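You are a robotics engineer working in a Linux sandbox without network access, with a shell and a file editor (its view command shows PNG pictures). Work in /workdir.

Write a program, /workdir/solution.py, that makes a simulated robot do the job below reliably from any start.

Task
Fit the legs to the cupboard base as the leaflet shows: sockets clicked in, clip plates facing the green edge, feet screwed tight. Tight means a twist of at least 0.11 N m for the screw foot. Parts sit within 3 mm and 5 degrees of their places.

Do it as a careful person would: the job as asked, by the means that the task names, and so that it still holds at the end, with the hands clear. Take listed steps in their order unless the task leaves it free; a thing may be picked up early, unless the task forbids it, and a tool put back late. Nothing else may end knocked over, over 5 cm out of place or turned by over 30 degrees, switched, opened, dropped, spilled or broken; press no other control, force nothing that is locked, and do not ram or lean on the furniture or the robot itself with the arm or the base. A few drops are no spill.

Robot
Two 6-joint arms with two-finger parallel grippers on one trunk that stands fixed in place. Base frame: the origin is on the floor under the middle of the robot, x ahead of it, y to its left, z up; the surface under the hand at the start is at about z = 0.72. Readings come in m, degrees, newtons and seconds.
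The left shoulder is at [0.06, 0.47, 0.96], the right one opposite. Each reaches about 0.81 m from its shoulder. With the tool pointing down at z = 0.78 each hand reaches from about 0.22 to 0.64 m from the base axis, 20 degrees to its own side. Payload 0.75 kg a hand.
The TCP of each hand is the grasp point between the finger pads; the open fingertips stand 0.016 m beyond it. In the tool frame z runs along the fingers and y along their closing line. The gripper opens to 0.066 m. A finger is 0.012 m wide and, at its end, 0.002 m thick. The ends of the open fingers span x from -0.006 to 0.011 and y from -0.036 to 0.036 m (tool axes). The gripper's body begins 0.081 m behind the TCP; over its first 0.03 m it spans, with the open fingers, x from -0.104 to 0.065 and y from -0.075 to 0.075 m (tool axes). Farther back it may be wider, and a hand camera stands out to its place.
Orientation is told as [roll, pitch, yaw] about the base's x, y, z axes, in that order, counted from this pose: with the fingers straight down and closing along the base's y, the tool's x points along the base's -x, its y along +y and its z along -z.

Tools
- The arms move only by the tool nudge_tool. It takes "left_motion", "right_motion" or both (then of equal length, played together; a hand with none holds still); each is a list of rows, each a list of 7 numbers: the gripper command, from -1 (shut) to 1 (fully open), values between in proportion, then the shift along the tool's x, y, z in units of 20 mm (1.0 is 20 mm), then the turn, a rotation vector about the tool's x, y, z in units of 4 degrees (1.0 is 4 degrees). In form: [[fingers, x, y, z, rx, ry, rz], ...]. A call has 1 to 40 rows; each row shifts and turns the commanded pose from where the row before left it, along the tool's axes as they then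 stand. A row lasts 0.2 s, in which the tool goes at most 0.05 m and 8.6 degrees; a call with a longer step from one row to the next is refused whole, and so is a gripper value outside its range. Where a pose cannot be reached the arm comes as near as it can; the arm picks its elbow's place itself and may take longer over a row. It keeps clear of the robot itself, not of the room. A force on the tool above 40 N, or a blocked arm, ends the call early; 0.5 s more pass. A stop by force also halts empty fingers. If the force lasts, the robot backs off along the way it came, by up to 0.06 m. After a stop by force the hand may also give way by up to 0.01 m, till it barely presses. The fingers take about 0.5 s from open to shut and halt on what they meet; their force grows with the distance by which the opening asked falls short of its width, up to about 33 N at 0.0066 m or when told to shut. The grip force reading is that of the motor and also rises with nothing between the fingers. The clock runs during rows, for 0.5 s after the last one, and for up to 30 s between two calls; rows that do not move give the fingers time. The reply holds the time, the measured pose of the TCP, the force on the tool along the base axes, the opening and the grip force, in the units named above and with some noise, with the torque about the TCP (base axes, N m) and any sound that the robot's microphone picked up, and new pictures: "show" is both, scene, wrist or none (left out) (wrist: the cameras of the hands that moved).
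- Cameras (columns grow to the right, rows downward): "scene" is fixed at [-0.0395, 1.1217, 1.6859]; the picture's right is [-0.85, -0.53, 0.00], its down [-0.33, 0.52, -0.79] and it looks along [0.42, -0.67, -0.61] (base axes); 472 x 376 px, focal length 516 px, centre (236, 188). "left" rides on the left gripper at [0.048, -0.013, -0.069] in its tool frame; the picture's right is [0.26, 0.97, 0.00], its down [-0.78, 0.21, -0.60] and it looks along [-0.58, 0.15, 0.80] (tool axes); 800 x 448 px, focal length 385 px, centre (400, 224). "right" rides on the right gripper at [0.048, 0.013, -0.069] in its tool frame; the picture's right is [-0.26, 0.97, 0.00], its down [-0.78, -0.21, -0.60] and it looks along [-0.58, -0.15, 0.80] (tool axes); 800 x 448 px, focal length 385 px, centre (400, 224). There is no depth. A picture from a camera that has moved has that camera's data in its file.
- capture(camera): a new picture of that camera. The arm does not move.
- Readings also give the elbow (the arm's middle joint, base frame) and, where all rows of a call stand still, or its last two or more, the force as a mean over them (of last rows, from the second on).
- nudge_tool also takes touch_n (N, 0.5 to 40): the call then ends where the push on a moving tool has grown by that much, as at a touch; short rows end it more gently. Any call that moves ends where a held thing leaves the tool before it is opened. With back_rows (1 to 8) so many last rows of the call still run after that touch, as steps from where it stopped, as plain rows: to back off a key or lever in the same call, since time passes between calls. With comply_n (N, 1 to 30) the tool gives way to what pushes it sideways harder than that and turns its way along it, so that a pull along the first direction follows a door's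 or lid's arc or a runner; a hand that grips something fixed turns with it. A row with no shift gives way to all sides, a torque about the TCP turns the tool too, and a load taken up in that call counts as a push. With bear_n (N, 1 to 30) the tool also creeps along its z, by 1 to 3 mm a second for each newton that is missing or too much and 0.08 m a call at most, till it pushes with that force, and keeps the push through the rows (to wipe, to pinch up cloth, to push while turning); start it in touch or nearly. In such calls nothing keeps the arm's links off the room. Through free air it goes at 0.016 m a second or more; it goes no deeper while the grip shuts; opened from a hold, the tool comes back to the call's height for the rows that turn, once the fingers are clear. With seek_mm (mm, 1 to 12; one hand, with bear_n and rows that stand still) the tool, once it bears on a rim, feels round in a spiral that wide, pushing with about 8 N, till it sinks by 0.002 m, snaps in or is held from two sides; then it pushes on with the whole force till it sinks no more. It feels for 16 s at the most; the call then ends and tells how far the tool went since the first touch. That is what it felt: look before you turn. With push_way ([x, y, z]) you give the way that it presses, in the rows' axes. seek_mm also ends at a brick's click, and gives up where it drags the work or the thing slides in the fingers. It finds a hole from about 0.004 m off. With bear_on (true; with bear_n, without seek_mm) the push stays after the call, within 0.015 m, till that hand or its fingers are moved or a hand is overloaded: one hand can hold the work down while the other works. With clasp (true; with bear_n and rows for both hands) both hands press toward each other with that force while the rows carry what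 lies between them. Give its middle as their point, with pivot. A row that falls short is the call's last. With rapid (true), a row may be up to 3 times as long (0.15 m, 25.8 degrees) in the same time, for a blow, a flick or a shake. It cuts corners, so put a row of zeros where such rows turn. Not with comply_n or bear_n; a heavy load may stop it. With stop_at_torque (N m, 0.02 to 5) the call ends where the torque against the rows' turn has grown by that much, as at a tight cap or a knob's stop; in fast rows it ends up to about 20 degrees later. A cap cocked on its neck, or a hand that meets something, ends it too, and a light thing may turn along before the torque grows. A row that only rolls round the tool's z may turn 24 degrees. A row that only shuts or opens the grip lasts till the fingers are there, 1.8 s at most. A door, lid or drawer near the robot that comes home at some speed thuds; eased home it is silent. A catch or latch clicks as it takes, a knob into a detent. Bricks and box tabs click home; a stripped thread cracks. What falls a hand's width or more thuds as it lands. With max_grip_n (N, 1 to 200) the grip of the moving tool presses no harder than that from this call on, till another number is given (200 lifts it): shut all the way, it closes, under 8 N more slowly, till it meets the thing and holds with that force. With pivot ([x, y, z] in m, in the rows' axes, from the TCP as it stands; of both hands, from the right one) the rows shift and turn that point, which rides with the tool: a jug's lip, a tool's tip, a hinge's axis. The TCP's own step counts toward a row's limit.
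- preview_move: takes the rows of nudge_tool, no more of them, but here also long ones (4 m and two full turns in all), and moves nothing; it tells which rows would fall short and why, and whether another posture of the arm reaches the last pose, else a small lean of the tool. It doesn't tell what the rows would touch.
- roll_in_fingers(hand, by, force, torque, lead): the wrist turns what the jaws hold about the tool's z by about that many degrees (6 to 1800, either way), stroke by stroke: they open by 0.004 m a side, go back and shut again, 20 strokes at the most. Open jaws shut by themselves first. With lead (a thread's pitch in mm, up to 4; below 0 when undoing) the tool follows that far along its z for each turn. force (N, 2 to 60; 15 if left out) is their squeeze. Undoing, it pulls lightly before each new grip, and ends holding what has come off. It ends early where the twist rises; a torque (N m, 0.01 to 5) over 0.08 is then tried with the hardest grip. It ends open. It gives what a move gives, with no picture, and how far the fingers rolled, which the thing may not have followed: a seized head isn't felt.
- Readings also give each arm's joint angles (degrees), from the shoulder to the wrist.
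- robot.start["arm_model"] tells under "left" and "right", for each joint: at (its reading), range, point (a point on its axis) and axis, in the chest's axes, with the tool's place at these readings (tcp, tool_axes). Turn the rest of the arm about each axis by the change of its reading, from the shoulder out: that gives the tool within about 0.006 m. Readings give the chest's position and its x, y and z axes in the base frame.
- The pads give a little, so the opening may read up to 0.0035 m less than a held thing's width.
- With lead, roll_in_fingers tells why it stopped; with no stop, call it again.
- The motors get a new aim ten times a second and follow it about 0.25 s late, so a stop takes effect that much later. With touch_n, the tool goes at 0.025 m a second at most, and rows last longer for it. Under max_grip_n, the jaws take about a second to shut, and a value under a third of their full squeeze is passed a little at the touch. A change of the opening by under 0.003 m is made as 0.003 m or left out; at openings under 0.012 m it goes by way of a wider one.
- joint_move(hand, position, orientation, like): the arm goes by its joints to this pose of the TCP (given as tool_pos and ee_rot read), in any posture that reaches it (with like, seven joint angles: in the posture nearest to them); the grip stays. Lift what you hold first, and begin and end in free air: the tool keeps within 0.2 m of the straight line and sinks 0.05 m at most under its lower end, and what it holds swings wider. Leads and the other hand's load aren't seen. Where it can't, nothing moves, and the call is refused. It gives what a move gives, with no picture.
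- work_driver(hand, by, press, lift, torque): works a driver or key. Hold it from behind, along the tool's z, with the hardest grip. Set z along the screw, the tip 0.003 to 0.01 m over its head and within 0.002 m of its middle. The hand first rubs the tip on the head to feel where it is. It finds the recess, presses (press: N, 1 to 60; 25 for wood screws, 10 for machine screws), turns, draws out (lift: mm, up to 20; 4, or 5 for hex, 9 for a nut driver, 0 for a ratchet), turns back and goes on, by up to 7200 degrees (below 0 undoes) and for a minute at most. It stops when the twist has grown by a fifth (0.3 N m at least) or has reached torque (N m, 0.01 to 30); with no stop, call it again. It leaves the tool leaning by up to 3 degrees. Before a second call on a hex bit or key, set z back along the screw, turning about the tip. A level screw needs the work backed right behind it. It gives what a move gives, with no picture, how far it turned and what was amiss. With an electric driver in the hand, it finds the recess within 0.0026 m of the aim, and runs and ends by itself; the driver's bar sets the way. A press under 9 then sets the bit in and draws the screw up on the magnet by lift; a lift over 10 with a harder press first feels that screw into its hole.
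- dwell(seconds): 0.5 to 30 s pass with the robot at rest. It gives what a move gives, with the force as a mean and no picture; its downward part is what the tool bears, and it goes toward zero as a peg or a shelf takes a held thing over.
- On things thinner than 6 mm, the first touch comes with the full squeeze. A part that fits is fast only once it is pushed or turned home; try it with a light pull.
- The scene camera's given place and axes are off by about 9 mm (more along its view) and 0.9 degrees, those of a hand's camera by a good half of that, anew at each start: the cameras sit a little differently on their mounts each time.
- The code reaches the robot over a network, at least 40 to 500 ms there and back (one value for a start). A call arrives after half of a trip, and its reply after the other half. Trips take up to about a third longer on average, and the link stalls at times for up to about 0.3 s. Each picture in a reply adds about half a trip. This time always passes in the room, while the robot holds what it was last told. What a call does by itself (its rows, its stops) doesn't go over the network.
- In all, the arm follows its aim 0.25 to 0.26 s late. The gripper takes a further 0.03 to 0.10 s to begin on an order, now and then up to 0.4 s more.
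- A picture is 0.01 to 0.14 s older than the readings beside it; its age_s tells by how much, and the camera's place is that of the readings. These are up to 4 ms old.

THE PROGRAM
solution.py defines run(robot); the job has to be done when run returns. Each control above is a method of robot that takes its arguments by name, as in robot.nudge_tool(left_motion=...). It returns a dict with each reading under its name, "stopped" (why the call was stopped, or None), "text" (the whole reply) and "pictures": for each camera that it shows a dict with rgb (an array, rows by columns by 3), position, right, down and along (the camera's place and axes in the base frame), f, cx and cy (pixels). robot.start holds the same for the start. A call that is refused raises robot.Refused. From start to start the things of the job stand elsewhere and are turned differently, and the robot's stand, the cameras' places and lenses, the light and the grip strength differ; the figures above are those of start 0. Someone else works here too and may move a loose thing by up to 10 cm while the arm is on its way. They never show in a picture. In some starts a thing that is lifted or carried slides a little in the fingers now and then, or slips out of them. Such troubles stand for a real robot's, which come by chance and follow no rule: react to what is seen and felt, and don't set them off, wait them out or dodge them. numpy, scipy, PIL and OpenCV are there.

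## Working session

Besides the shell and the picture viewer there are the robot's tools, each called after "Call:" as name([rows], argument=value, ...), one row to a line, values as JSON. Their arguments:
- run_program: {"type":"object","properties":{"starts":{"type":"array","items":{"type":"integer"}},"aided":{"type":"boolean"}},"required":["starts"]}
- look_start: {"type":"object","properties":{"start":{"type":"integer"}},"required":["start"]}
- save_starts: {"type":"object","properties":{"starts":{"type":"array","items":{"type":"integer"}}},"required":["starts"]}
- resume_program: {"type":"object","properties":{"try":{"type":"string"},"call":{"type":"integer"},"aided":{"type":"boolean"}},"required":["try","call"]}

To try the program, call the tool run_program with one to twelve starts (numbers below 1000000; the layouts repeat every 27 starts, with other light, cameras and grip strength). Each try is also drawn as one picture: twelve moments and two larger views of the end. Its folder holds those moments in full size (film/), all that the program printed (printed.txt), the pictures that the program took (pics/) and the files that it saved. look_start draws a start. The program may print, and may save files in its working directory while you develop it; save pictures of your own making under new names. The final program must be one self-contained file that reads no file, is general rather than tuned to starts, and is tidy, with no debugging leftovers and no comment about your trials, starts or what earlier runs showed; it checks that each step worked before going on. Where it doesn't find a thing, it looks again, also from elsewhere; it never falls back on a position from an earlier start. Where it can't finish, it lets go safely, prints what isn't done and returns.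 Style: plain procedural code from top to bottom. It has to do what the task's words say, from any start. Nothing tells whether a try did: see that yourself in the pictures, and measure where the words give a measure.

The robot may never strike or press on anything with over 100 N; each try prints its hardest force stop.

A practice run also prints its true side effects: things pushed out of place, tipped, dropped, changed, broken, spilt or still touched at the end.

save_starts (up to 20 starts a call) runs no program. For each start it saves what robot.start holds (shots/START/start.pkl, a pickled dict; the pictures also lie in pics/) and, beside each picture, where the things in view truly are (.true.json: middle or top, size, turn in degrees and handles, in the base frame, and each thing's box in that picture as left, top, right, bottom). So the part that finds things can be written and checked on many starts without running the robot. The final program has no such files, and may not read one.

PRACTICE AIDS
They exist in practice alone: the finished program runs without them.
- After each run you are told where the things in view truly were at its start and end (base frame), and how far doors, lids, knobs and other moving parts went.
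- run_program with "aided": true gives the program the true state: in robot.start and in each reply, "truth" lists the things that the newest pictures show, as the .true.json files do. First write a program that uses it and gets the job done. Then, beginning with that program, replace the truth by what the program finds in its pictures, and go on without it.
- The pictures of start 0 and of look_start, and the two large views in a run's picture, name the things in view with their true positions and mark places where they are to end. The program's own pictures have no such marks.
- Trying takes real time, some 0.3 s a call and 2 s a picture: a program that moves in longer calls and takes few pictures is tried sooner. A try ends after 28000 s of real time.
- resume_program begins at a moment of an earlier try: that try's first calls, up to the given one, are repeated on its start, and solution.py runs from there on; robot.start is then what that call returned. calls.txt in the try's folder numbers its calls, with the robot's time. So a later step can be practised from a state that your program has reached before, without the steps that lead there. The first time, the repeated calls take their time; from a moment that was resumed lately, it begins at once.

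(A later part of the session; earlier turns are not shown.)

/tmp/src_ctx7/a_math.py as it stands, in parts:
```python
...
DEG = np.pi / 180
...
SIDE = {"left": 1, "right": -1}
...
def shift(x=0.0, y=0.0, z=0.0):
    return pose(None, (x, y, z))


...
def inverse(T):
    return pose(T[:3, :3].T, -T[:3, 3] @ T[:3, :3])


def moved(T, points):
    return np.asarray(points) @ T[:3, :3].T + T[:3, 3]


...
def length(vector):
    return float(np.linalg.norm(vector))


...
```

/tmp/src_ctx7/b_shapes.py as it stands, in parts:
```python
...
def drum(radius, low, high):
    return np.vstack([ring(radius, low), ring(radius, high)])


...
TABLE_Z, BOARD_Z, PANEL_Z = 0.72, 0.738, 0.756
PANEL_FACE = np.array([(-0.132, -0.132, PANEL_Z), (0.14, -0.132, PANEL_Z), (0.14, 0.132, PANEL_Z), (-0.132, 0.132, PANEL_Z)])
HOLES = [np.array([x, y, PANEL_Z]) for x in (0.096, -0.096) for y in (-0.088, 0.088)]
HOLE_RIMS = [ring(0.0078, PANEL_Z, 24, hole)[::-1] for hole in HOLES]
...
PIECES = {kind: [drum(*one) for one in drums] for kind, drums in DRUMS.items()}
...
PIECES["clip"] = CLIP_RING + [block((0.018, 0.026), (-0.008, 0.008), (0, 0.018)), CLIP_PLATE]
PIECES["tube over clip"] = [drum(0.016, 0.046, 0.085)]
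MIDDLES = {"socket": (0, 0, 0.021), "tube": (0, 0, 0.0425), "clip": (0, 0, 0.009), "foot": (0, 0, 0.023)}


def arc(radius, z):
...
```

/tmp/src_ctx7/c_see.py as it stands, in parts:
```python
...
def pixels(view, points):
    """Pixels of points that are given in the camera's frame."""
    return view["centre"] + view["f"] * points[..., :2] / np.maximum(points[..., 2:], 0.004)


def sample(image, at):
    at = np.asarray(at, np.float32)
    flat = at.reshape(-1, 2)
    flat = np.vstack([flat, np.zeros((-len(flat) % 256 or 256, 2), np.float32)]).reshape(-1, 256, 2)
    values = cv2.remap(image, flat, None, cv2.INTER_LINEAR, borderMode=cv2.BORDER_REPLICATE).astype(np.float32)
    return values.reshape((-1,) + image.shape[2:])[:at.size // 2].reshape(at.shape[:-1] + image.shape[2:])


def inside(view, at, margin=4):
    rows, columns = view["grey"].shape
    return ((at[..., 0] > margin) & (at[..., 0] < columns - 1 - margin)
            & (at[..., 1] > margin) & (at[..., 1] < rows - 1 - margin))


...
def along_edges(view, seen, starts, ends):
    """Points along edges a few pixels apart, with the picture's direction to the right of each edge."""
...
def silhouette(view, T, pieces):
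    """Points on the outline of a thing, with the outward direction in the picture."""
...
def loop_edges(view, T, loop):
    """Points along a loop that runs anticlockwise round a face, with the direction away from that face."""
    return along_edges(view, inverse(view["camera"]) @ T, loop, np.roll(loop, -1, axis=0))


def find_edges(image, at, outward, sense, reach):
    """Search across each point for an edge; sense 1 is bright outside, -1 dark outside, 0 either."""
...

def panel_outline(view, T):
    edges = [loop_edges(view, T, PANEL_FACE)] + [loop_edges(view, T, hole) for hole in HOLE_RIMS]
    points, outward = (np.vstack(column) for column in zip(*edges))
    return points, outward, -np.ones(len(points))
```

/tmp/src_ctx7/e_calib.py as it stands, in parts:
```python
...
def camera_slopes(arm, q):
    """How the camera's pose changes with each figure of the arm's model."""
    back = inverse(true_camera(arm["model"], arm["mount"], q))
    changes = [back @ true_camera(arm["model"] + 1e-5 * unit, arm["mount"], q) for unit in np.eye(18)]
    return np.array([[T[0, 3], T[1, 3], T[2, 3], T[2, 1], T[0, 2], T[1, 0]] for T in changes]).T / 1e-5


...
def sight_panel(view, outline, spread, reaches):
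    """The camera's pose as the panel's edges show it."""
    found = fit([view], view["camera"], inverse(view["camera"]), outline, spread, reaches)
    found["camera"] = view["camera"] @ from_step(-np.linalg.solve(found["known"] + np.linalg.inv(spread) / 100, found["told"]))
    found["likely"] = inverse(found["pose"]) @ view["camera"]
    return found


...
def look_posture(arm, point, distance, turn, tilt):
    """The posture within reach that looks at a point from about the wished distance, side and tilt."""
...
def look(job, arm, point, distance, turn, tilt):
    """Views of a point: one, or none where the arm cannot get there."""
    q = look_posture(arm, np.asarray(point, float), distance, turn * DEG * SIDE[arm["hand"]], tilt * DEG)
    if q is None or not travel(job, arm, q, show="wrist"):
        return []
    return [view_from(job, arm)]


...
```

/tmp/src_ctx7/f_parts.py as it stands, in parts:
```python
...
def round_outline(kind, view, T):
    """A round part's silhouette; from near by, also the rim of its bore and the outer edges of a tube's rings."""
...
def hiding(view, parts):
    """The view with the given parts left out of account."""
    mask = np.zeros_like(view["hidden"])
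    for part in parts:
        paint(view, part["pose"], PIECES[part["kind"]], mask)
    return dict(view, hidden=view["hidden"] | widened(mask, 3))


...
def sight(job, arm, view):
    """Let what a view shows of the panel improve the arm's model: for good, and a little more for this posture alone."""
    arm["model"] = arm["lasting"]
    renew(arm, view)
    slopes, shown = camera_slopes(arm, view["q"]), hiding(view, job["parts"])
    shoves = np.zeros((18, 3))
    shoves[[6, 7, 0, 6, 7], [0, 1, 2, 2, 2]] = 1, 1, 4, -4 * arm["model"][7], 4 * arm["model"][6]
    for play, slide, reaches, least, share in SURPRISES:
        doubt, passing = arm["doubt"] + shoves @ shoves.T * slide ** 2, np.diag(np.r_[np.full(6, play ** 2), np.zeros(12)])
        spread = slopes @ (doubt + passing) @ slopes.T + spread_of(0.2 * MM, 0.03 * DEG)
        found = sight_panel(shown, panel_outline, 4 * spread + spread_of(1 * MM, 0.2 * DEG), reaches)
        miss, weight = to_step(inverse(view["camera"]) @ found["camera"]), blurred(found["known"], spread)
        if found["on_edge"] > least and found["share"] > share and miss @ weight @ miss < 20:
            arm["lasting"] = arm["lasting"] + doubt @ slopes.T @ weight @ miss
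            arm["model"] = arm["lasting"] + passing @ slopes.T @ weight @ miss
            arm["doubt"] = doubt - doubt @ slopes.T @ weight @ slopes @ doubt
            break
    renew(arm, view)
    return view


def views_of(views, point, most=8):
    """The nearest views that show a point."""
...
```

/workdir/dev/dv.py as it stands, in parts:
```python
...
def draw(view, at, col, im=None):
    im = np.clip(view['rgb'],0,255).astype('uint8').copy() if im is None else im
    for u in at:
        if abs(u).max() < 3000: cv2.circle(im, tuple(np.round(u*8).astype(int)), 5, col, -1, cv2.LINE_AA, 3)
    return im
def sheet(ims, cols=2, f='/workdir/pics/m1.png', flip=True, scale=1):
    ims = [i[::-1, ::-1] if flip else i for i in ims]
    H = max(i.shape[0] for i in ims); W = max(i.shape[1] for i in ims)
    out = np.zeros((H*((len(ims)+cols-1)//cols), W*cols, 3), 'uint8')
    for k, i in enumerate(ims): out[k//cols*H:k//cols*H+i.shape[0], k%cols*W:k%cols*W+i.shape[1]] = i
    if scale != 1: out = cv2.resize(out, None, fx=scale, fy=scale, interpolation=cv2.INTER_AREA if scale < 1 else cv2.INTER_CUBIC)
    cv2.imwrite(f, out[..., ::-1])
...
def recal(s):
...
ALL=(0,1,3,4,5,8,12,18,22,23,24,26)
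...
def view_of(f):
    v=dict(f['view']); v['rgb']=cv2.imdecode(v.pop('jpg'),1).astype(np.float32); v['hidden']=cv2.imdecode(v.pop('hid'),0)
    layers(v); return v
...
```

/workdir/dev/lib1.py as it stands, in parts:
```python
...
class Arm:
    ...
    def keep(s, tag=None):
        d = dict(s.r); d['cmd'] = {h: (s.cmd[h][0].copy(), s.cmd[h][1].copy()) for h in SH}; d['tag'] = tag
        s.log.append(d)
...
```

View /workdir/pics/m1.png

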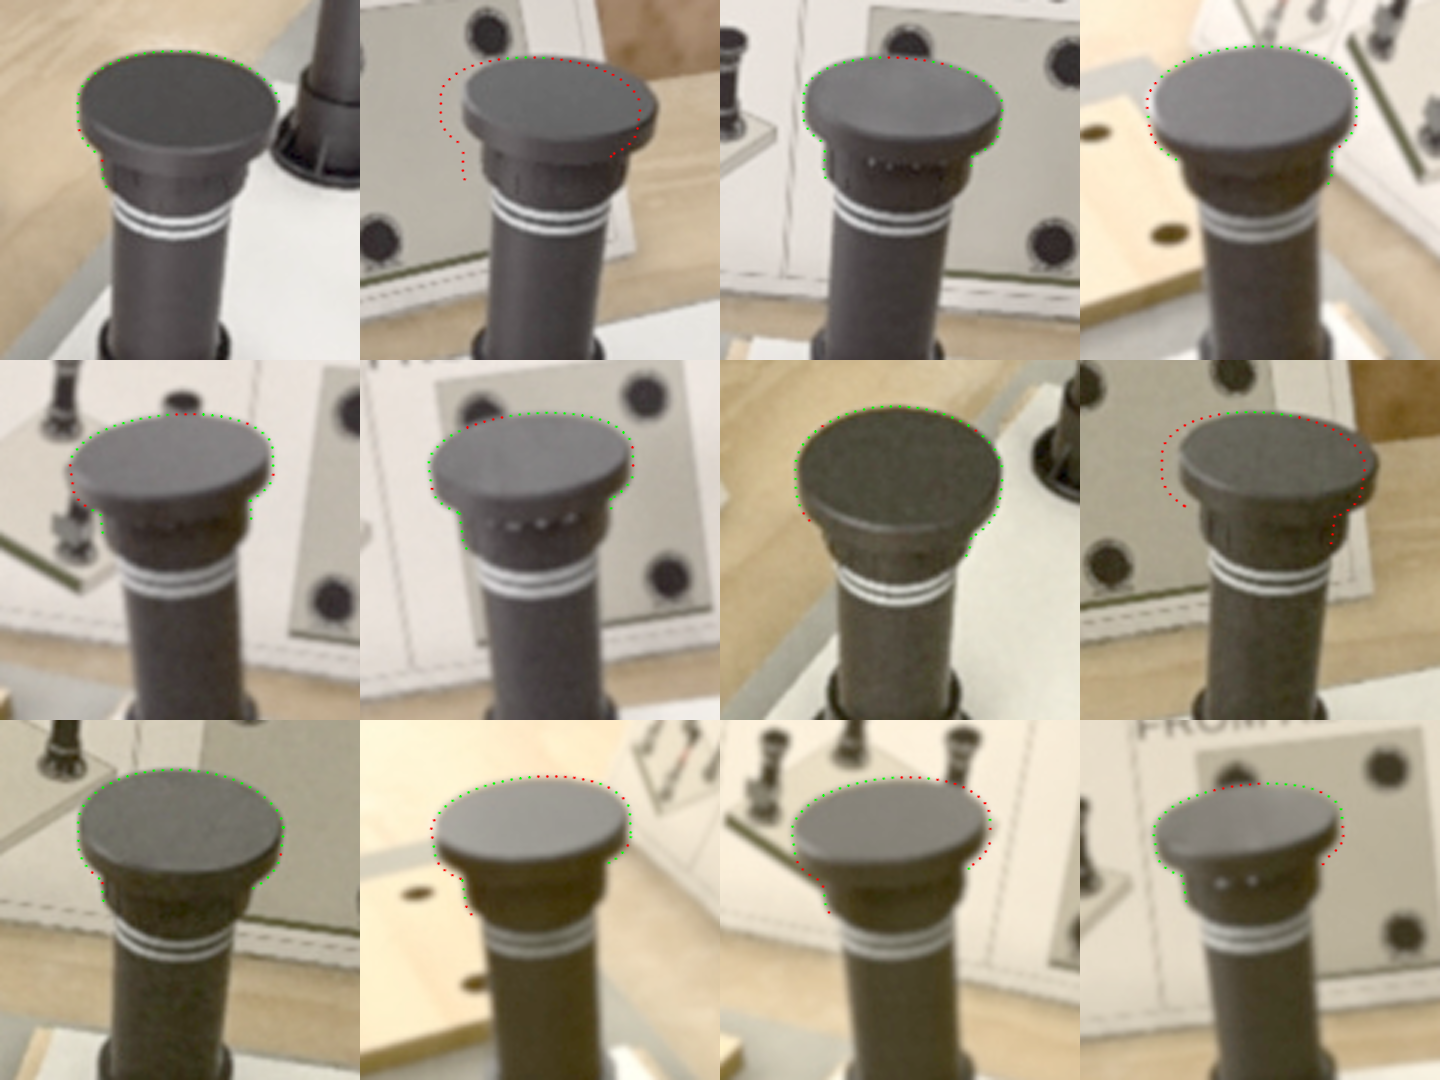

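```bash
cd /workdir/dev && cat > t56.py <<'E'
from dv import *
ims=[]
for run,n in (('020_start10',658),('020_start3',777)):
    D=pickle.load(open(f'/workdir/runs/{run}/detect{n}.pkl','rb'))
    vs=[view_of({'view':v}) for v in D['views']]
    job=D['job']
    for v in vs[:3]:
        h=hiding(v,job['parts']); T=np.eye(4)
        p,o,s=panel_outline(h,T); at=pixels(v,moved(inverse(v['camera'])@T,p)); keep=inside(v,at)&(sample(h['hidden'],at)==0)
        off,st=find_edges(v['grey'],at[keep],o[keep],s[keep],2); good=(st>4)&(abs(off)<1)
        im=np.ascontiguousarray((255*(v['rgb']/255)**1).astype('uint8'))
        draw(v,at[keep][good],(0,255,0),im); draw(v,at[keep][~good],(255,0,0),im)
        for part in job['parts']:
            if part['kind']!='clip':
                p,o,s=round_outline(part['kind'],v,part['pose']); draw(v,pixels(v,moved(inverse(v['camera'])@part['pose'],p)),(0,120,255),im)
        ims.append(im); print(good.sum(),keep.sum())
sheet([ims[i] for i in (0,3,1,4,2,5)],2)
E
python t56.py
```

```text
156 190
175 208
197 197
177 192
159 189
182 182
```

View /workdir/pics/m1.png

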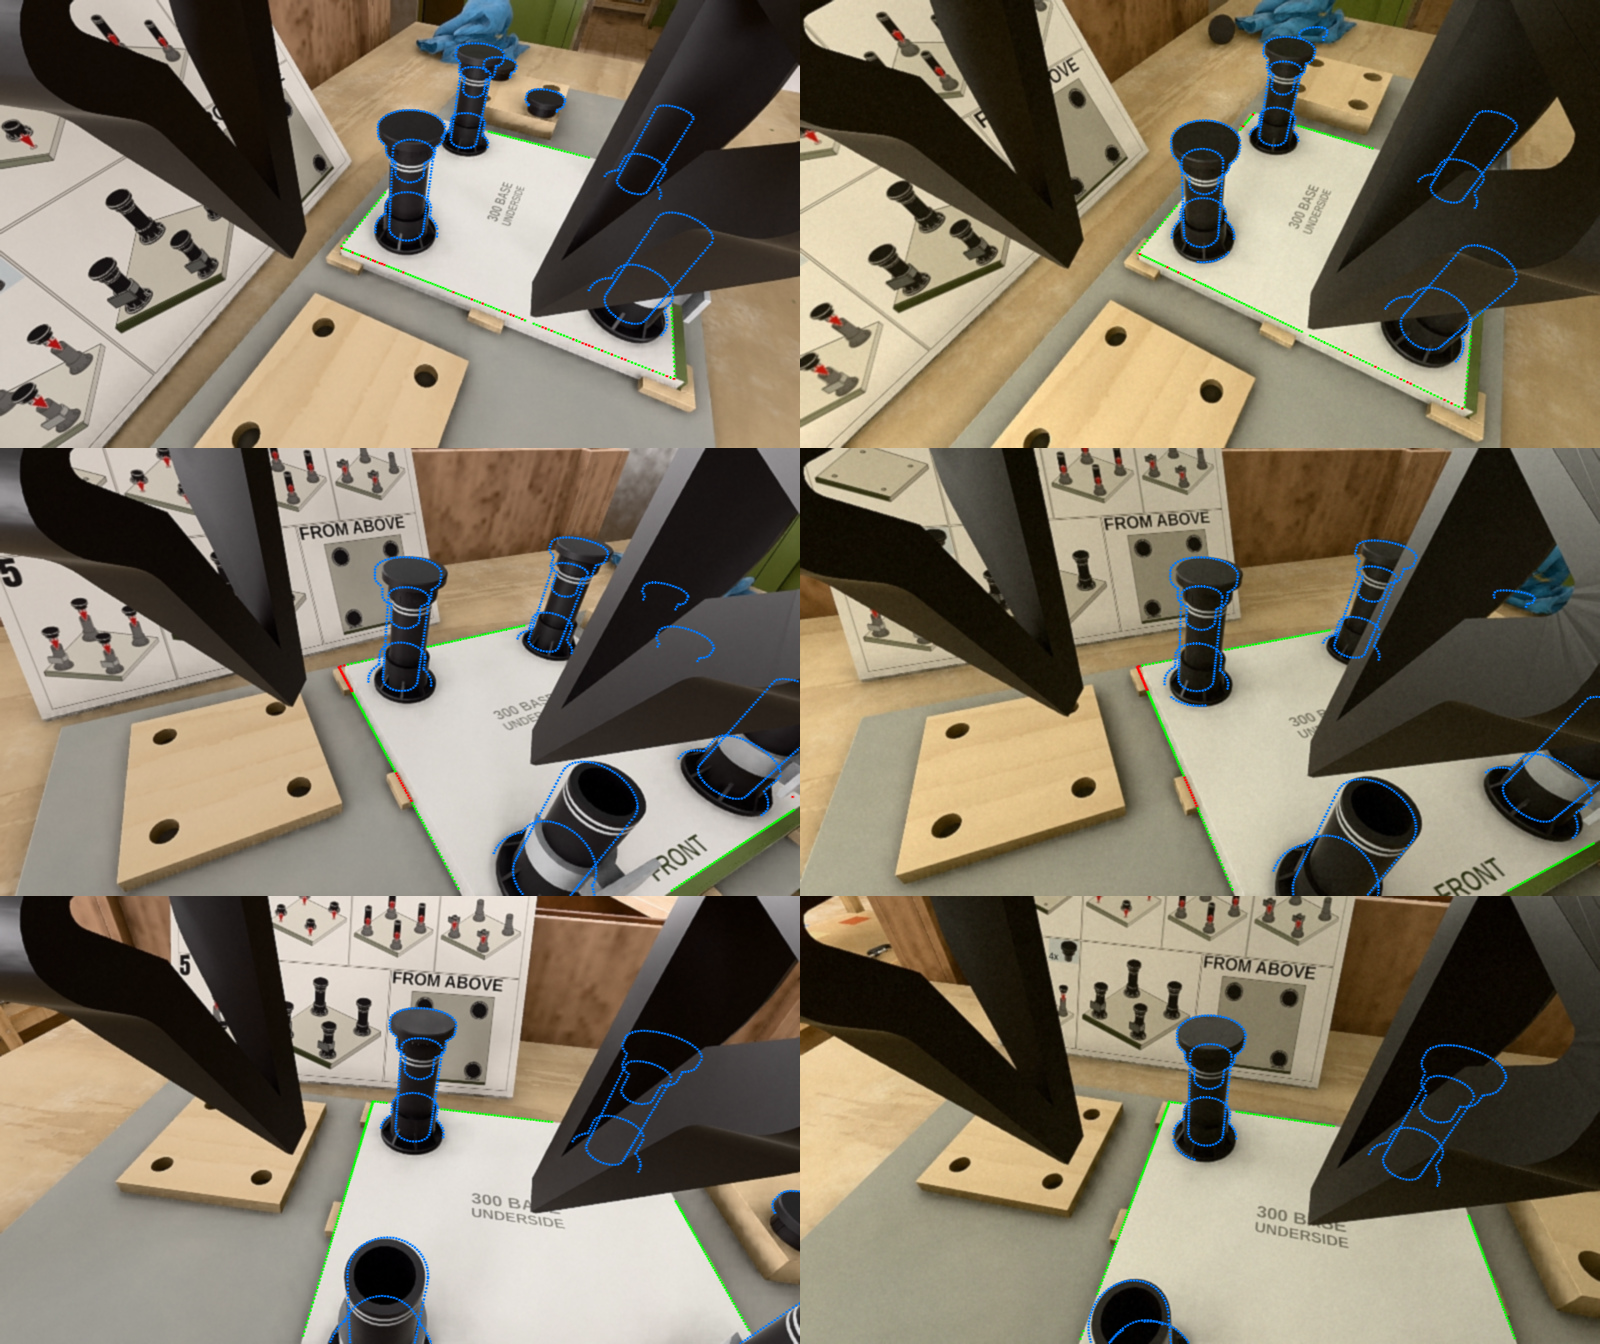

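```bash
cd /workdir && grep -n "leaves\|left the\|slipped\|thud" runs/019*/say.txt runs/014*/say.txt runs/013*/say.txt | cut -c1-260 | head -20; cd dev; cat > t57.py <<'E'
from dv import *
import collections
# top/bottom edge offsets vs apparent thickness, in survey views (holes visible => pose good)
R=collections.defaultdict(list)
for s in ALL:
    S=recal(s)
    for v in S['views']:
        eye=v['camera'][:3,3]; seen=inverse(v['camera'])
        for k in range(3):
            a,b=PANEL_FACE[k],PANEL_FACE[k+1]; n=np.cross(b-a,(0,0,1)); n/=length(n)
            if (eye-a)@n<0: 
                lv=(('top',0),)
            else: lv=(('top',0),('bot',-.018))
            m=(a+b)/2; d=(b-a)/length(b-a)
            for name,dz in lv:
                p,o=along_edges(v,seen,(a+(0,0,dz))[None],(b+(0,0,dz))[None])
                at=pixels(v,moved(seen,p)); keep=inside(v,at)&(sample(v['hidden'],at)==0)
                if keep.sum()<20: continue
                p,o,at=p[keep],o[keep],at[keep]
                th=np.median(((pixels(v,moved(seen,p*(1,1,0)+(0,0,.738)))-pixels(v,moved(seen,p*(1,1,0)+(0,0,.756))))*o).sum(1))
                off,st=find_edges(v['grey'],at,o,-np.ones(len(at)),4)
                g=st>4
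                R[name,int(np.digitize(th,[0,1,2,4,6,9,13,20]))].append((np.median(off[g]) if g.any() else np.nan,np.median(st),np.mean(g&(abs(off)<1))))
for k in sorted(R):
    a=np.array(R[k]); print(k,['<0','0-1','1-2','2-4','4-6','6-9','9-13','13-20','>20'][k[1]],len(a),'off',np.nanpercentile(a[:,0],[10,50,90]).round(1),'str',np.percentile(a[:,1],[10,50,90]).round(0),'share',np.percentile(a[:,2],[10,50,90]).round(2))
E
python t57.py
```

```text
runs/019_start2/say.txt:441:#339 ease<stroke<screw_in r t701 n6 [ 64.6 -86.8 777.6] q [ 46  71  32 -40  61  73] F [-1 -2  1] w0.0 stopped in row 1 (right hand): the held thing left the tool; the commanded pose is now the measured one ['stopped in row 1 (right 
runs/019_start4/say.txt:456:#359 travel<hover_over<set_down r t688 n15 [-259.9  123.4  787.4] q [ 70  48  67 -15  63  80] F [-1 -3  0] w0.0 low [-199.   121.3  786.3] stopped in row 2 (right hand): the held thing left the tool; the commanded pose is now the me
runs/019_start5/say.txt:364:#281 travel<hover_over<put_on_leg r t559 n19 [-216.1  106.8  880.8] q [61 48 48  2 85 -4] F [1 0 0] w0.0 low [-215.7  107.4  866.8] stopped in row 5 (right hand): the held thing left the tool; the commanded pose is now the measured 
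runs/014_start0/say.txt:245:#183 travel<hover_over<put_on_leg r t364 n32 [-146.8 -262.9  797.9] q [41 47 68  4 84 20] F [1 2 1] w0.0 low [-145.5 -262.7  781. ] stopped in row 1 (right hand): the held thing left the tool; the commanded pose is now the measured 
('bot', 1) 0-1 15 off [-1.1 -0.2  0.2] str [66. 79. 93.] share [0.41 0.98 1.  ]
('bot', 2) 1-2 19 off [-1.7 -0.8 -0.4] str [53. 67. 74.] share [0.02 0.52 0.88]
('bot', 3) 2-4 41 off [-3.9 -1.3 -0.2] str [40. 56. 66.] share [0.  0.3 0.7]
('bot', 4) 4-6 24 off [-4.4 -1.4 -0.3] str [23. 45. 66.] share [0.   0.26 0.73]
('bot', 5) 6-9 8 off [-2.2 -0.7 -0.1] str [ 0. 21. 41.] share [0.1  0.69 0.72]
('bot', 6) 9-13 50 off [-3.5 -0.8 -0.2] str [ 7. 13. 31.] share [0.05 0.39 0.75]
('bot', 7) 13-20 18 off [-2.6 -0.7 -0. ] str [ 7. 10. 25.] share [0.02 0.25 0.7 ]
('top', 0) <0 706 off [-0.6  0.   0.6] str [38. 55. 76.] share [0.85 1.   1.  ]
('top', 1) 0-1 15 off [-0.6  0.1  1.1] str [66. 80. 93.] share [0.05 1.   1.  ]
('top', 2) 1-2 15 off [0.1 0.5 1.1] str [52. 66. 77.] share [0.31 0.88 1.  ]
('top', 3) 2-4 43 off [-0.5  0.2  1.6] str [42. 60. 71.] share [0.31 0.9  1.  ]
('top', 4) 4-6 22 off [-0.6 -0.1  0.9] str [43. 52. 81.] share [0.41 0.91 1.  ]
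('top', 5) 6-9 10 off [-0.7 -0.3  0.5] str [33. 56. 76.] share [0.78 0.97 1.  ]
('top', 6) 9-13 49 off [-0.2  0.3  0.8] str [31. 64. 80.] share [0.65 0.99 1.  ]
('top', 7) 13-20 19 off [-0.8  0.4  1.1] str [30. 54. 82.] share [0.02 0.9  1.  ]
```

```bash
cd /workdir && rm -rf /tmp/src_ctx8 && cp -r src /tmp/src_ctx8 && python - <<'E'
import re
p='src/c_see.py'; s=open(p).read()
old=s[s.index("def panel_outline"):]
new='''def panel_outline(view, T, legs=()):
    """The panel's edges and holes, and the flanges on the given legs. An edge is left out where the panel's side shows
    as a thin strip, whose two borders could be mistaken for each other."""
    points, outward = loop_edges(view, T, PANEL_FACE)
    top, bottom = (pixels(view, moved(inverse(view["camera"]) @ T, points - (0, 0, down))) for down in (0, PANEL_Z - BOARD_Z))
    strip = ((bottom - top) * outward).sum(axis=1)
    plain = (strip < 1) | (strip > 12) | (points[:, 0] < -0.1319)
    edges = [(points[plain], outward[plain])] + [loop_edges(view, T, hole) for hole in HOLE_RIMS]
    light_inside = sum(len(points) for points, _ in edges)
    edges += [silhouette(view, T, [FLANGE + HOLES[leg]]) for leg in legs]
    points, outward = (np.vstack(column) for column in zip(*edges))
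    return points, outward, np.where(np.arange(len(points)) < light_inside, -1, 1)
'''
open(p,'w').write(s.replace(old,new))
p='src/b_shapes.py'; s=open(p).read()
s=s.replace('''PIECES["tube over clip"] = [drum(0.016, 0.046, 0.085)]
''','''PIECES["tube over clip"] = [drum(0.016, 0.046, 0.085)]
PIECES["socket over flange"] = PIECES["socket"][2:]
FLANGE = drum(0.029, 0, 0.004)
''')
open(p,'w').write(s)
p='src/f_parts.py'; s=open(p).read()
s=s.replace('''    slopes, shown = camera_slopes(arm, view["q"]), hiding(view, job["parts"])
''','''    legs = [part["leg"] for part in job["parts"] if part["kind"] == "socket" and part["fast"] and part["leg"] is not None]
    shown = hiding(view, [dict(part, kind="socket over flange") if part["kind"] == "socket" and part["leg"] in legs else part
                          for part in job["parts"]])
    slopes = camera_slopes(arm, view["q"])
''')
s=s.replace('''found = sight_panel(shown, panel_outline, 4 * spread''','''found = sight_panel(shown, partial(panel_outline, legs=legs), 4 * spread''')
open(p,'w').write(s)
E
cd dev; cat > t58.py <<'E'
from dv import *
import sys,copy
# re-sight saved search views; judge by the outline of tubes and feet on legs
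tot=[]
for f in sorted(glob.glob('/workdir/runs/020_*/detect*.pkl'))[::2]:
    D=pickle.load(open(f,'rb')); job=D['job']
    on=[p for p in job['parts'] if p['leg'] is not None and p['kind'] in('tube','foot')]
    if not on: continue
    out=[]
    for pv in D['views'][-6:]:
        v=view_of({'view':pv}); old=dict(v); arm=job[v['hand']]; sight(job,arm,v)
        r=[]
        for w in (old,v):
            o=[]
            for p in on:
                T=shift(*HOLES[p['leg']][:2],p['pose'][2,3]); h=hiding(w,[q for q in job['parts'] if q is not p and not (q['leg']==p['leg'] and q['kind']=='socket')])
                pts,ow=silhouette(h,T,PIECES[p['kind']]); k=(moved(T,pts)[:,2]>.80)&(abs(ow[:,0])>.7); pts,ow=pts[k],ow[k]
                here=moved(inverse(w['camera'])@T,pts); at=pixels(w,here); keep=inside(w,at)&(sample(h['hidden'],at)==0)
                if keep.sum()<15: continue
                off,st=find_edges(w['tone'],at[keep],ow[keep],np.ones(keep.sum()),9); g=st>10
                L=g&(ow[keep,0]>0); R=g&(ow[keep,0]<0)
                if L.sum()>4 and R.sum()>4: o.append(abs(np.median(off[L])-np.median(off[R]))/2*here[:,2].mean()/w['f']*1e3)
            r.append(max(o,default=np.nan))
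        out.append(r); tot.append(r)
    print(f[14:],np.array(out).round(1).T.tolist())
a=np.array(tot); print(np.nanpercentile(a,[50,75,90,97],axis=0))
E
python t58.py 2>&1 | tail -40
```

```text
020_start1/detect333.pkl [[nan, nan, nan, nan, nan, nan], [nan, nan, nan, nan, nan, nan]]
020_start1/detect371.pkl [[0.2, 0.8, 0.8, 0.7, 0.4, 0.5], [0.2, 0.7, 0.9, 0.9, 0.7, 0.3]]
020_start10/detect1066.pkl [[0.2, 5.3, 1.0, 0.5, 0.4, 0.8], [0.2, 1.1, 0.7, 0.6, 0.6, 0.8]]
020_start10/detect1141.pkl [[0.4, 5.2, 1.1, 0.6, 0.3, 0.9], [0.0, 1.2, 0.8, 0.6, 0.5, 0.8]]
020_start10/detect1378.pkl [[0.2, 5.2, 1.1, 0.4, 0.3, 0.8], [0.5, 1.0, 0.8, 0.6, 0.5, 0.8]]
020_start10/detect1534.pkl [[0.4, 5.3, 1.1, 0.6, 0.6, 0.9], [0.1, 0.9, 0.7, 0.6, 0.7, 0.9]]
020_start10/detect1568.pkl [[nan, nan, 0.3, nan, 0.1, 1.0], [nan, nan, 0.4, nan, 0.5, 0.9]]
020_start10/detect1728.pkl [[nan, 0.9, 0.7, nan, nan, nan], [nan, 0.9, 0.8, nan, nan, nan]]
020_start10/detect1841.pkl [[nan, 0.2, 0.8, nan, nan, nan], [nan, 0.3, 0.7, nan, nan, nan]]
020_start10/detect1867.pkl [[nan, 0.1, 0.7, nan, nan, 0.3], [nan, 0.2, 0.7, nan, nan, 0.8]]
020_start10/detect1901.pkl [[nan, nan, nan, nan, nan, 0.2], [nan, nan, nan, nan, nan, 0.3]]
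020_start10/detect283.pkl [[1.3, 1.4, 1.1, nan, nan, 0.8], [1.2, 1.2, 0.9, nan, nan, 0.9]]
020_start10/detect734.pkl [[0.1, 5.3, 0.8, 0.8, 0.5, 0.9], [0.1, 1.1, 0.6, 0.9, 0.7, 0.9]]
020_start3/detect1001.pkl [[1.0, 4.2, 0.5, 0.7, 0.5, 0.5], [0.3, 0.3, 0.4, 0.8, 0.6, 0.5]]
020_start3/detect1077.pkl [[0.3, nan, nan, 0.3, 0.0, 0.4], [0.4, nan, nan, 0.4, 0.1, 0.6]]
020_start3/detect1162.pkl [[0.4, nan, nan, 0.5, 0.1, 0.4], [0.3, nan, nan, 0.5, 0.1, 0.6]]
020_start3/detect221.pkl [[0.3, nan, nan, 0.7, nan, nan], [0.3, nan, nan, 0.6, nan, nan]]
020_start3/detect255.pkl [[nan, nan, 0.1, 0.1, 0.3, nan], [nan, nan, 0.1, 0.2, 0.0, nan]]
020_start3/detect386.pkl [[0.2, nan, nan, 1.1, 0.9, 1.2], [0.2, nan, nan, 1.1, 0.8, 1.1]]
020_start3/detect421.pkl [[nan, 0.0, 0.4, nan, nan, 0.8], [nan, 0.1, 0.4, nan, nan, 1.1]]
020_start3/detect584.pkl [[nan, 0.1, 1.0, 0.1, nan, nan], [nan, 0.0, 0.9, 0.7, nan, nan]]
020_start3/detect777.pkl [[0.4, 4.1, 0.6, 0.6, 0.2, 0.5], [0.3, 0.3, 0.4, 0.8, 0.4, 0.5]]
020_start3/detect886.pkl [[0.4, 4.1, 0.6, 0.9, 0.5, 0.4], [0.3, 0.4, 0.3, 0.8, 0.6, 0.4]]
020_start4/detect295.pkl [[0.2, nan, nan, 0.1, nan, nan], [0.1, nan, nan, 0.2, nan, nan]]
020_start4/detect388.pkl [[0.0, nan, nan, 1.7, nan, 0.1], [0.1, nan, nan, 1.8, nan, 0.1]]
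020_start4/detect440.pkl [[1.7, 0.7, 0.5, nan, nan, nan], [1.7, 0.6, 0.5, nan, nan, nan]]
020_start4/detect612.pkl [[0.2, 4.1, 0.9, 0.6, 0.5, 1.0], [0.2, 0.9, 0.8, 0.8, 0.6, 1.0]]
020_start4/detect851.pkl [[0.3, nan, nan, 0.8, 0.4, 0.9], [0.3, nan, nan, 0.9, 0.5, 1.0]]
[[0.543 0.591]
 [0.876 0.84 ]
 [1.383 1.022]
 [5.186 1.213]]
```

```bash
cd /workdir && awk '/^#1840 /,/^#1848 /' runs/020_start10/say.txt | cut -c1-260; echo; awk '/^#776 /,/^#800 /' runs/020_start1/say.txt | cut -c1-250 | head -50
```

```text
#1840 travel<look<looks_with r t4036 n13 [-242.2 -152.   977.9] q [ 47   1 103  -6  82 -22] F [5 6 1] w0.0  
#1841 travel<look<looks_with r t4038 n9 [-264.5  -44.5  914.8] q [ 56   2 117   4  41 -13] F [0 0 4] w0.0  
  DETECT 1841 14 cpu 1
FOUND True f[-182  135  738]71
PLAN NONE twice
GAVE UP foot 3
#1842 travel<look<look_again r t4044 n11 [-160.1 -183.9  911.5] q [ 29   4 114   6  54 -40] F [-6 -3 -1] w0.0  
#1843 travel<look<look_again r t4048 n13 [-210.6  -80.1  910. ] q [ 52  10 107 -10  56  50] F [-4 -6  0] w0.0  
  see sight_resting<look_again<find_again clip leg 2 FAILED worth 0.00 0/0 moved [0. 0. 0. 0. 0. 0.] lean 0.4 TRUE [-103  -88  801] tilt 0 yaw -91.0 err [ 0.3 -1.1  1.1] dyaw 1
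SEARCH find_again<check_clip<main [-96.2 -89.2 798.1]
#1844 travel<park<travel r t4051 n14 [-282.4 -375.7  984.6] q [  0 -29 131   0  78   0] F [6 0 1] w0.0  
#1845 travel<look<looks_with l t4056 n25 [-102.1   98.1  935. ] q [-49  55  25  -6  93  47] F [-9 11 -4] w65.8  
#1846 travel<look<looks_with l t4060 n12 [-227.8   60.6  920. ] q [-64  33  68   3  63  -8] F [  5 -10   0] w65.8  
#1847 travel<look<looks_with l t4062 n7 [-256.3    2.4  935.7] q [-70  52  30   7  88 -31] F [-6 15 -3] w65.8  
#1848 travel<park<travel l t4068 n27 [-279.2  557.8  983.7] q [  0 -29 131   0  77   0] F [ 6 -1  1] w65.8  

#776 travel<look<looks_with r t1928 n9 [-250.4  -50.9  914.2] q [ 61  18  96   4  48 -14] F [1 1 3] w66.0  
  DETECT 776 14 cpu 1
FOUND True c[ -86 -163  747]1 f[ 110 -213  778]33
PLAN NONE twice
GAVE UP foot 3
#777 travel<look<look_again r t1934 n11 [-145.1 -191.9  908. ] q [ 38  17  97   6  59 -40] F [ 5  4 -2] w66.0  
#778 travel<look<look_again r t1937 n13 [-208.8  -95.6  909. ] q [58 22 89 -9 63 45] F [-4 -5 -1] w66.0  
  see sight_resting<look_again<find_again clip leg 2 ok worth 0.60 90/149 moved [-0.4  0.6 -0.9  0.  -0.6 -4.4] lean 0.4 TRUE [-102  -88  801] tilt 0 yaw -94.0 err [-0.3  0.5 -0.4] dyaw -0
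STEP clip 2
  state 778
#779 restate t1938 moved [ 0.   0.  -0.1  0.   0.   0. ] 
#780 travel<take_hold<put_right r t1941 n14 [-82.  -88.5 870.7] q [42 56 36  6 95 47] F [ 2  3 -1] w66.0  
  see sight_resting<take_hold<put_right clip leg 2 FAILED worth 0.05 3/3 moved [-0.2 -0.1  0.1  0.1 -0.3 -0. ] lean 0.7 TRUE [-102  -88  801] tilt 0 yaw -94.0 err [-0.5  0.4 -0.3] dyaw -0
#781 travel<look<look_again r t1946 n20 [-146.1 -190.   903.6] q [ 39  17  96   6  60 -40] F [1 1 1] w66.0  
#782 travel<look<look_again r t1950 n13 [-207.6  -94.8  909.2] q [58 22 88 -8 63 45] F [-4 -5  0] w66.0  
  see sight_resting<look_again<find_again clip leg 2 ok worth 0.62 95/153 moved [ 0.1  0.2 -0.3 -0.2 -0.  -0.1] lean 0.4 TRUE [-102  -88  801] tilt 0 yaw -94.0 err [-0.2  0.6 -0.7] dyaw -0
#783 restate t1950 moved [ 0.1  0.  -0.1 -0.   0.1  0.1] 
#784 travel<take_hold<put_right r t1953 n11 [-104.6  -87.3  858.8] q [ 50  40  68 -10  67  57] F [0 1 3] w66.0  
  see sight_resting<take_hold<put_right clip leg 2 ok worth 0.91 181/199 moved [-0.4 -0.5  0.8  0.5 -0.3  0.3] lean 0.8 TRUE [-102  -88  801] tilt 0 yaw -94.0 err [-0.6  0.2  0.1] dyaw -0
#785 take_hold<put_right r t1955 n4 [-102.2  -88.8  834.4] q [ 49  42  70 -10  63  57] F [2 2 2] w66.0  
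#786 take_hold<put_right r t1957 n6 [-96.6 -90.  800.9] q [ 49  45  70 -10  59  57] F [-4 -5  0] w66.0  
#787 settle<take_hold<put_right r t1958 n1 [-93.9 -87.6 802.7] q [ 49  45  69 -11  59  57] F [ 1 -1 -3] w66.0  
#788 settle<take_hold<put_right r t1958 n1 [-97.2 -90.  801.2] q [ 49  45  70 -10  59  57] F [ 4  3 -3] w66.0  
#789 set_fingers<take_hold<put_right r t1960 n1 [-98.1 -89.5 802.1] q [ 49  45  70 -10  60  57] F [4 4 1] w39.8  
#790 carry_to<put_right r t1961 n1 [-97.4 -88.7 803.7] q [48 45 69 -9 60 53] F [-6 -6  0] w39.8 low [-95.5 -88.7 789.7]  
#791 ease<draw_back<let_go r t1962 n1 [-97.4 -88.8 803.3] q [48 45 69 -9 60 53] F [3 4 0] w39.8 low [-95.5 -88.8 789.4]  
#792 set_fingers<draw_back<let_go r t1963 n1 [-97.4 -88.8 803.3] q [48 45 69 -9 60 53] F [ 0 -1  0] w63.7  
#793 draw_back<let_go<put_right r t1966 n12 [-108.1  -86.8  863. ] q [49 39 68 -8 67 52] F [ 1  0 -4] w63.7  
  see sight_resting<let_go<put_right clip leg 2 ok worth 0.87 201/231 moved [-0.9  0.2  0.3 -0.  -0.8 -0.7] lean 0.7 TRUE [-102  -89  801] tilt 0 yaw -91.0 err [-0.8  0.4  0.3] dyaw -0
#794 restate t1967 moved [-0.  -0.1  0.   0.1 -0.  -0. ] 
DONE clip 2
#795 travel<park<main r t1972 n21 [-283.4 -478.   984.6] q [  0 -29 131   0  79   0] F [5 0 1] w63.7  
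```

```bash
cd /workdir && python - <<'E'
p='src/e_calib.py'; s=open(p).read()
s=s.replace('''    q = look_posture(arm, np.asarray(point, float), distance, turn * DEG * SIDE[arm["hand"]], tilt * DEG)
''','''    q = look_posture(arm, np.asarray(point, float), distance, turn * DEG * SIDE[arm["hand"]], tilt * DEG)
    arm["grip"] = 1.0
''')
open(p,'w').write(s)
E
cd dev; cat > t59.py <<'E'
from dv import *
ims=[]
for run,n,c in (('020_start3',329,(-.299,-.062,.729)),('020_start3',386,(-.299,-.062,.729)),('020_start1',317,(-.092,-.163,.751)),('020_start10',265,(-.149,-.275,.751))):
    D=pickle.load(open(f'/workdir/runs/{run}/detect{n}.pkl','rb'))
    vs=views_of([view_of({'view':v}) for v in D['views']],np.array(c))
    for v in vs[:4]:
        im=v['rgb']; HW=50
        cc=np.clip(pixels(v,moved(inverse(v['camera']),c)).astype(int),(HW,HW),(800-HW,448-HW))
        ims.append(cv2.resize(im[cc[1]-HW:cc[1]+HW,cc[0]-HW:cc[0]+HW],None,fx=3,fy=3,interpolation=cv2.INTER_CUBIC))
sheet(ims,4)
E
python t59.py
```

```text
(no output)
```

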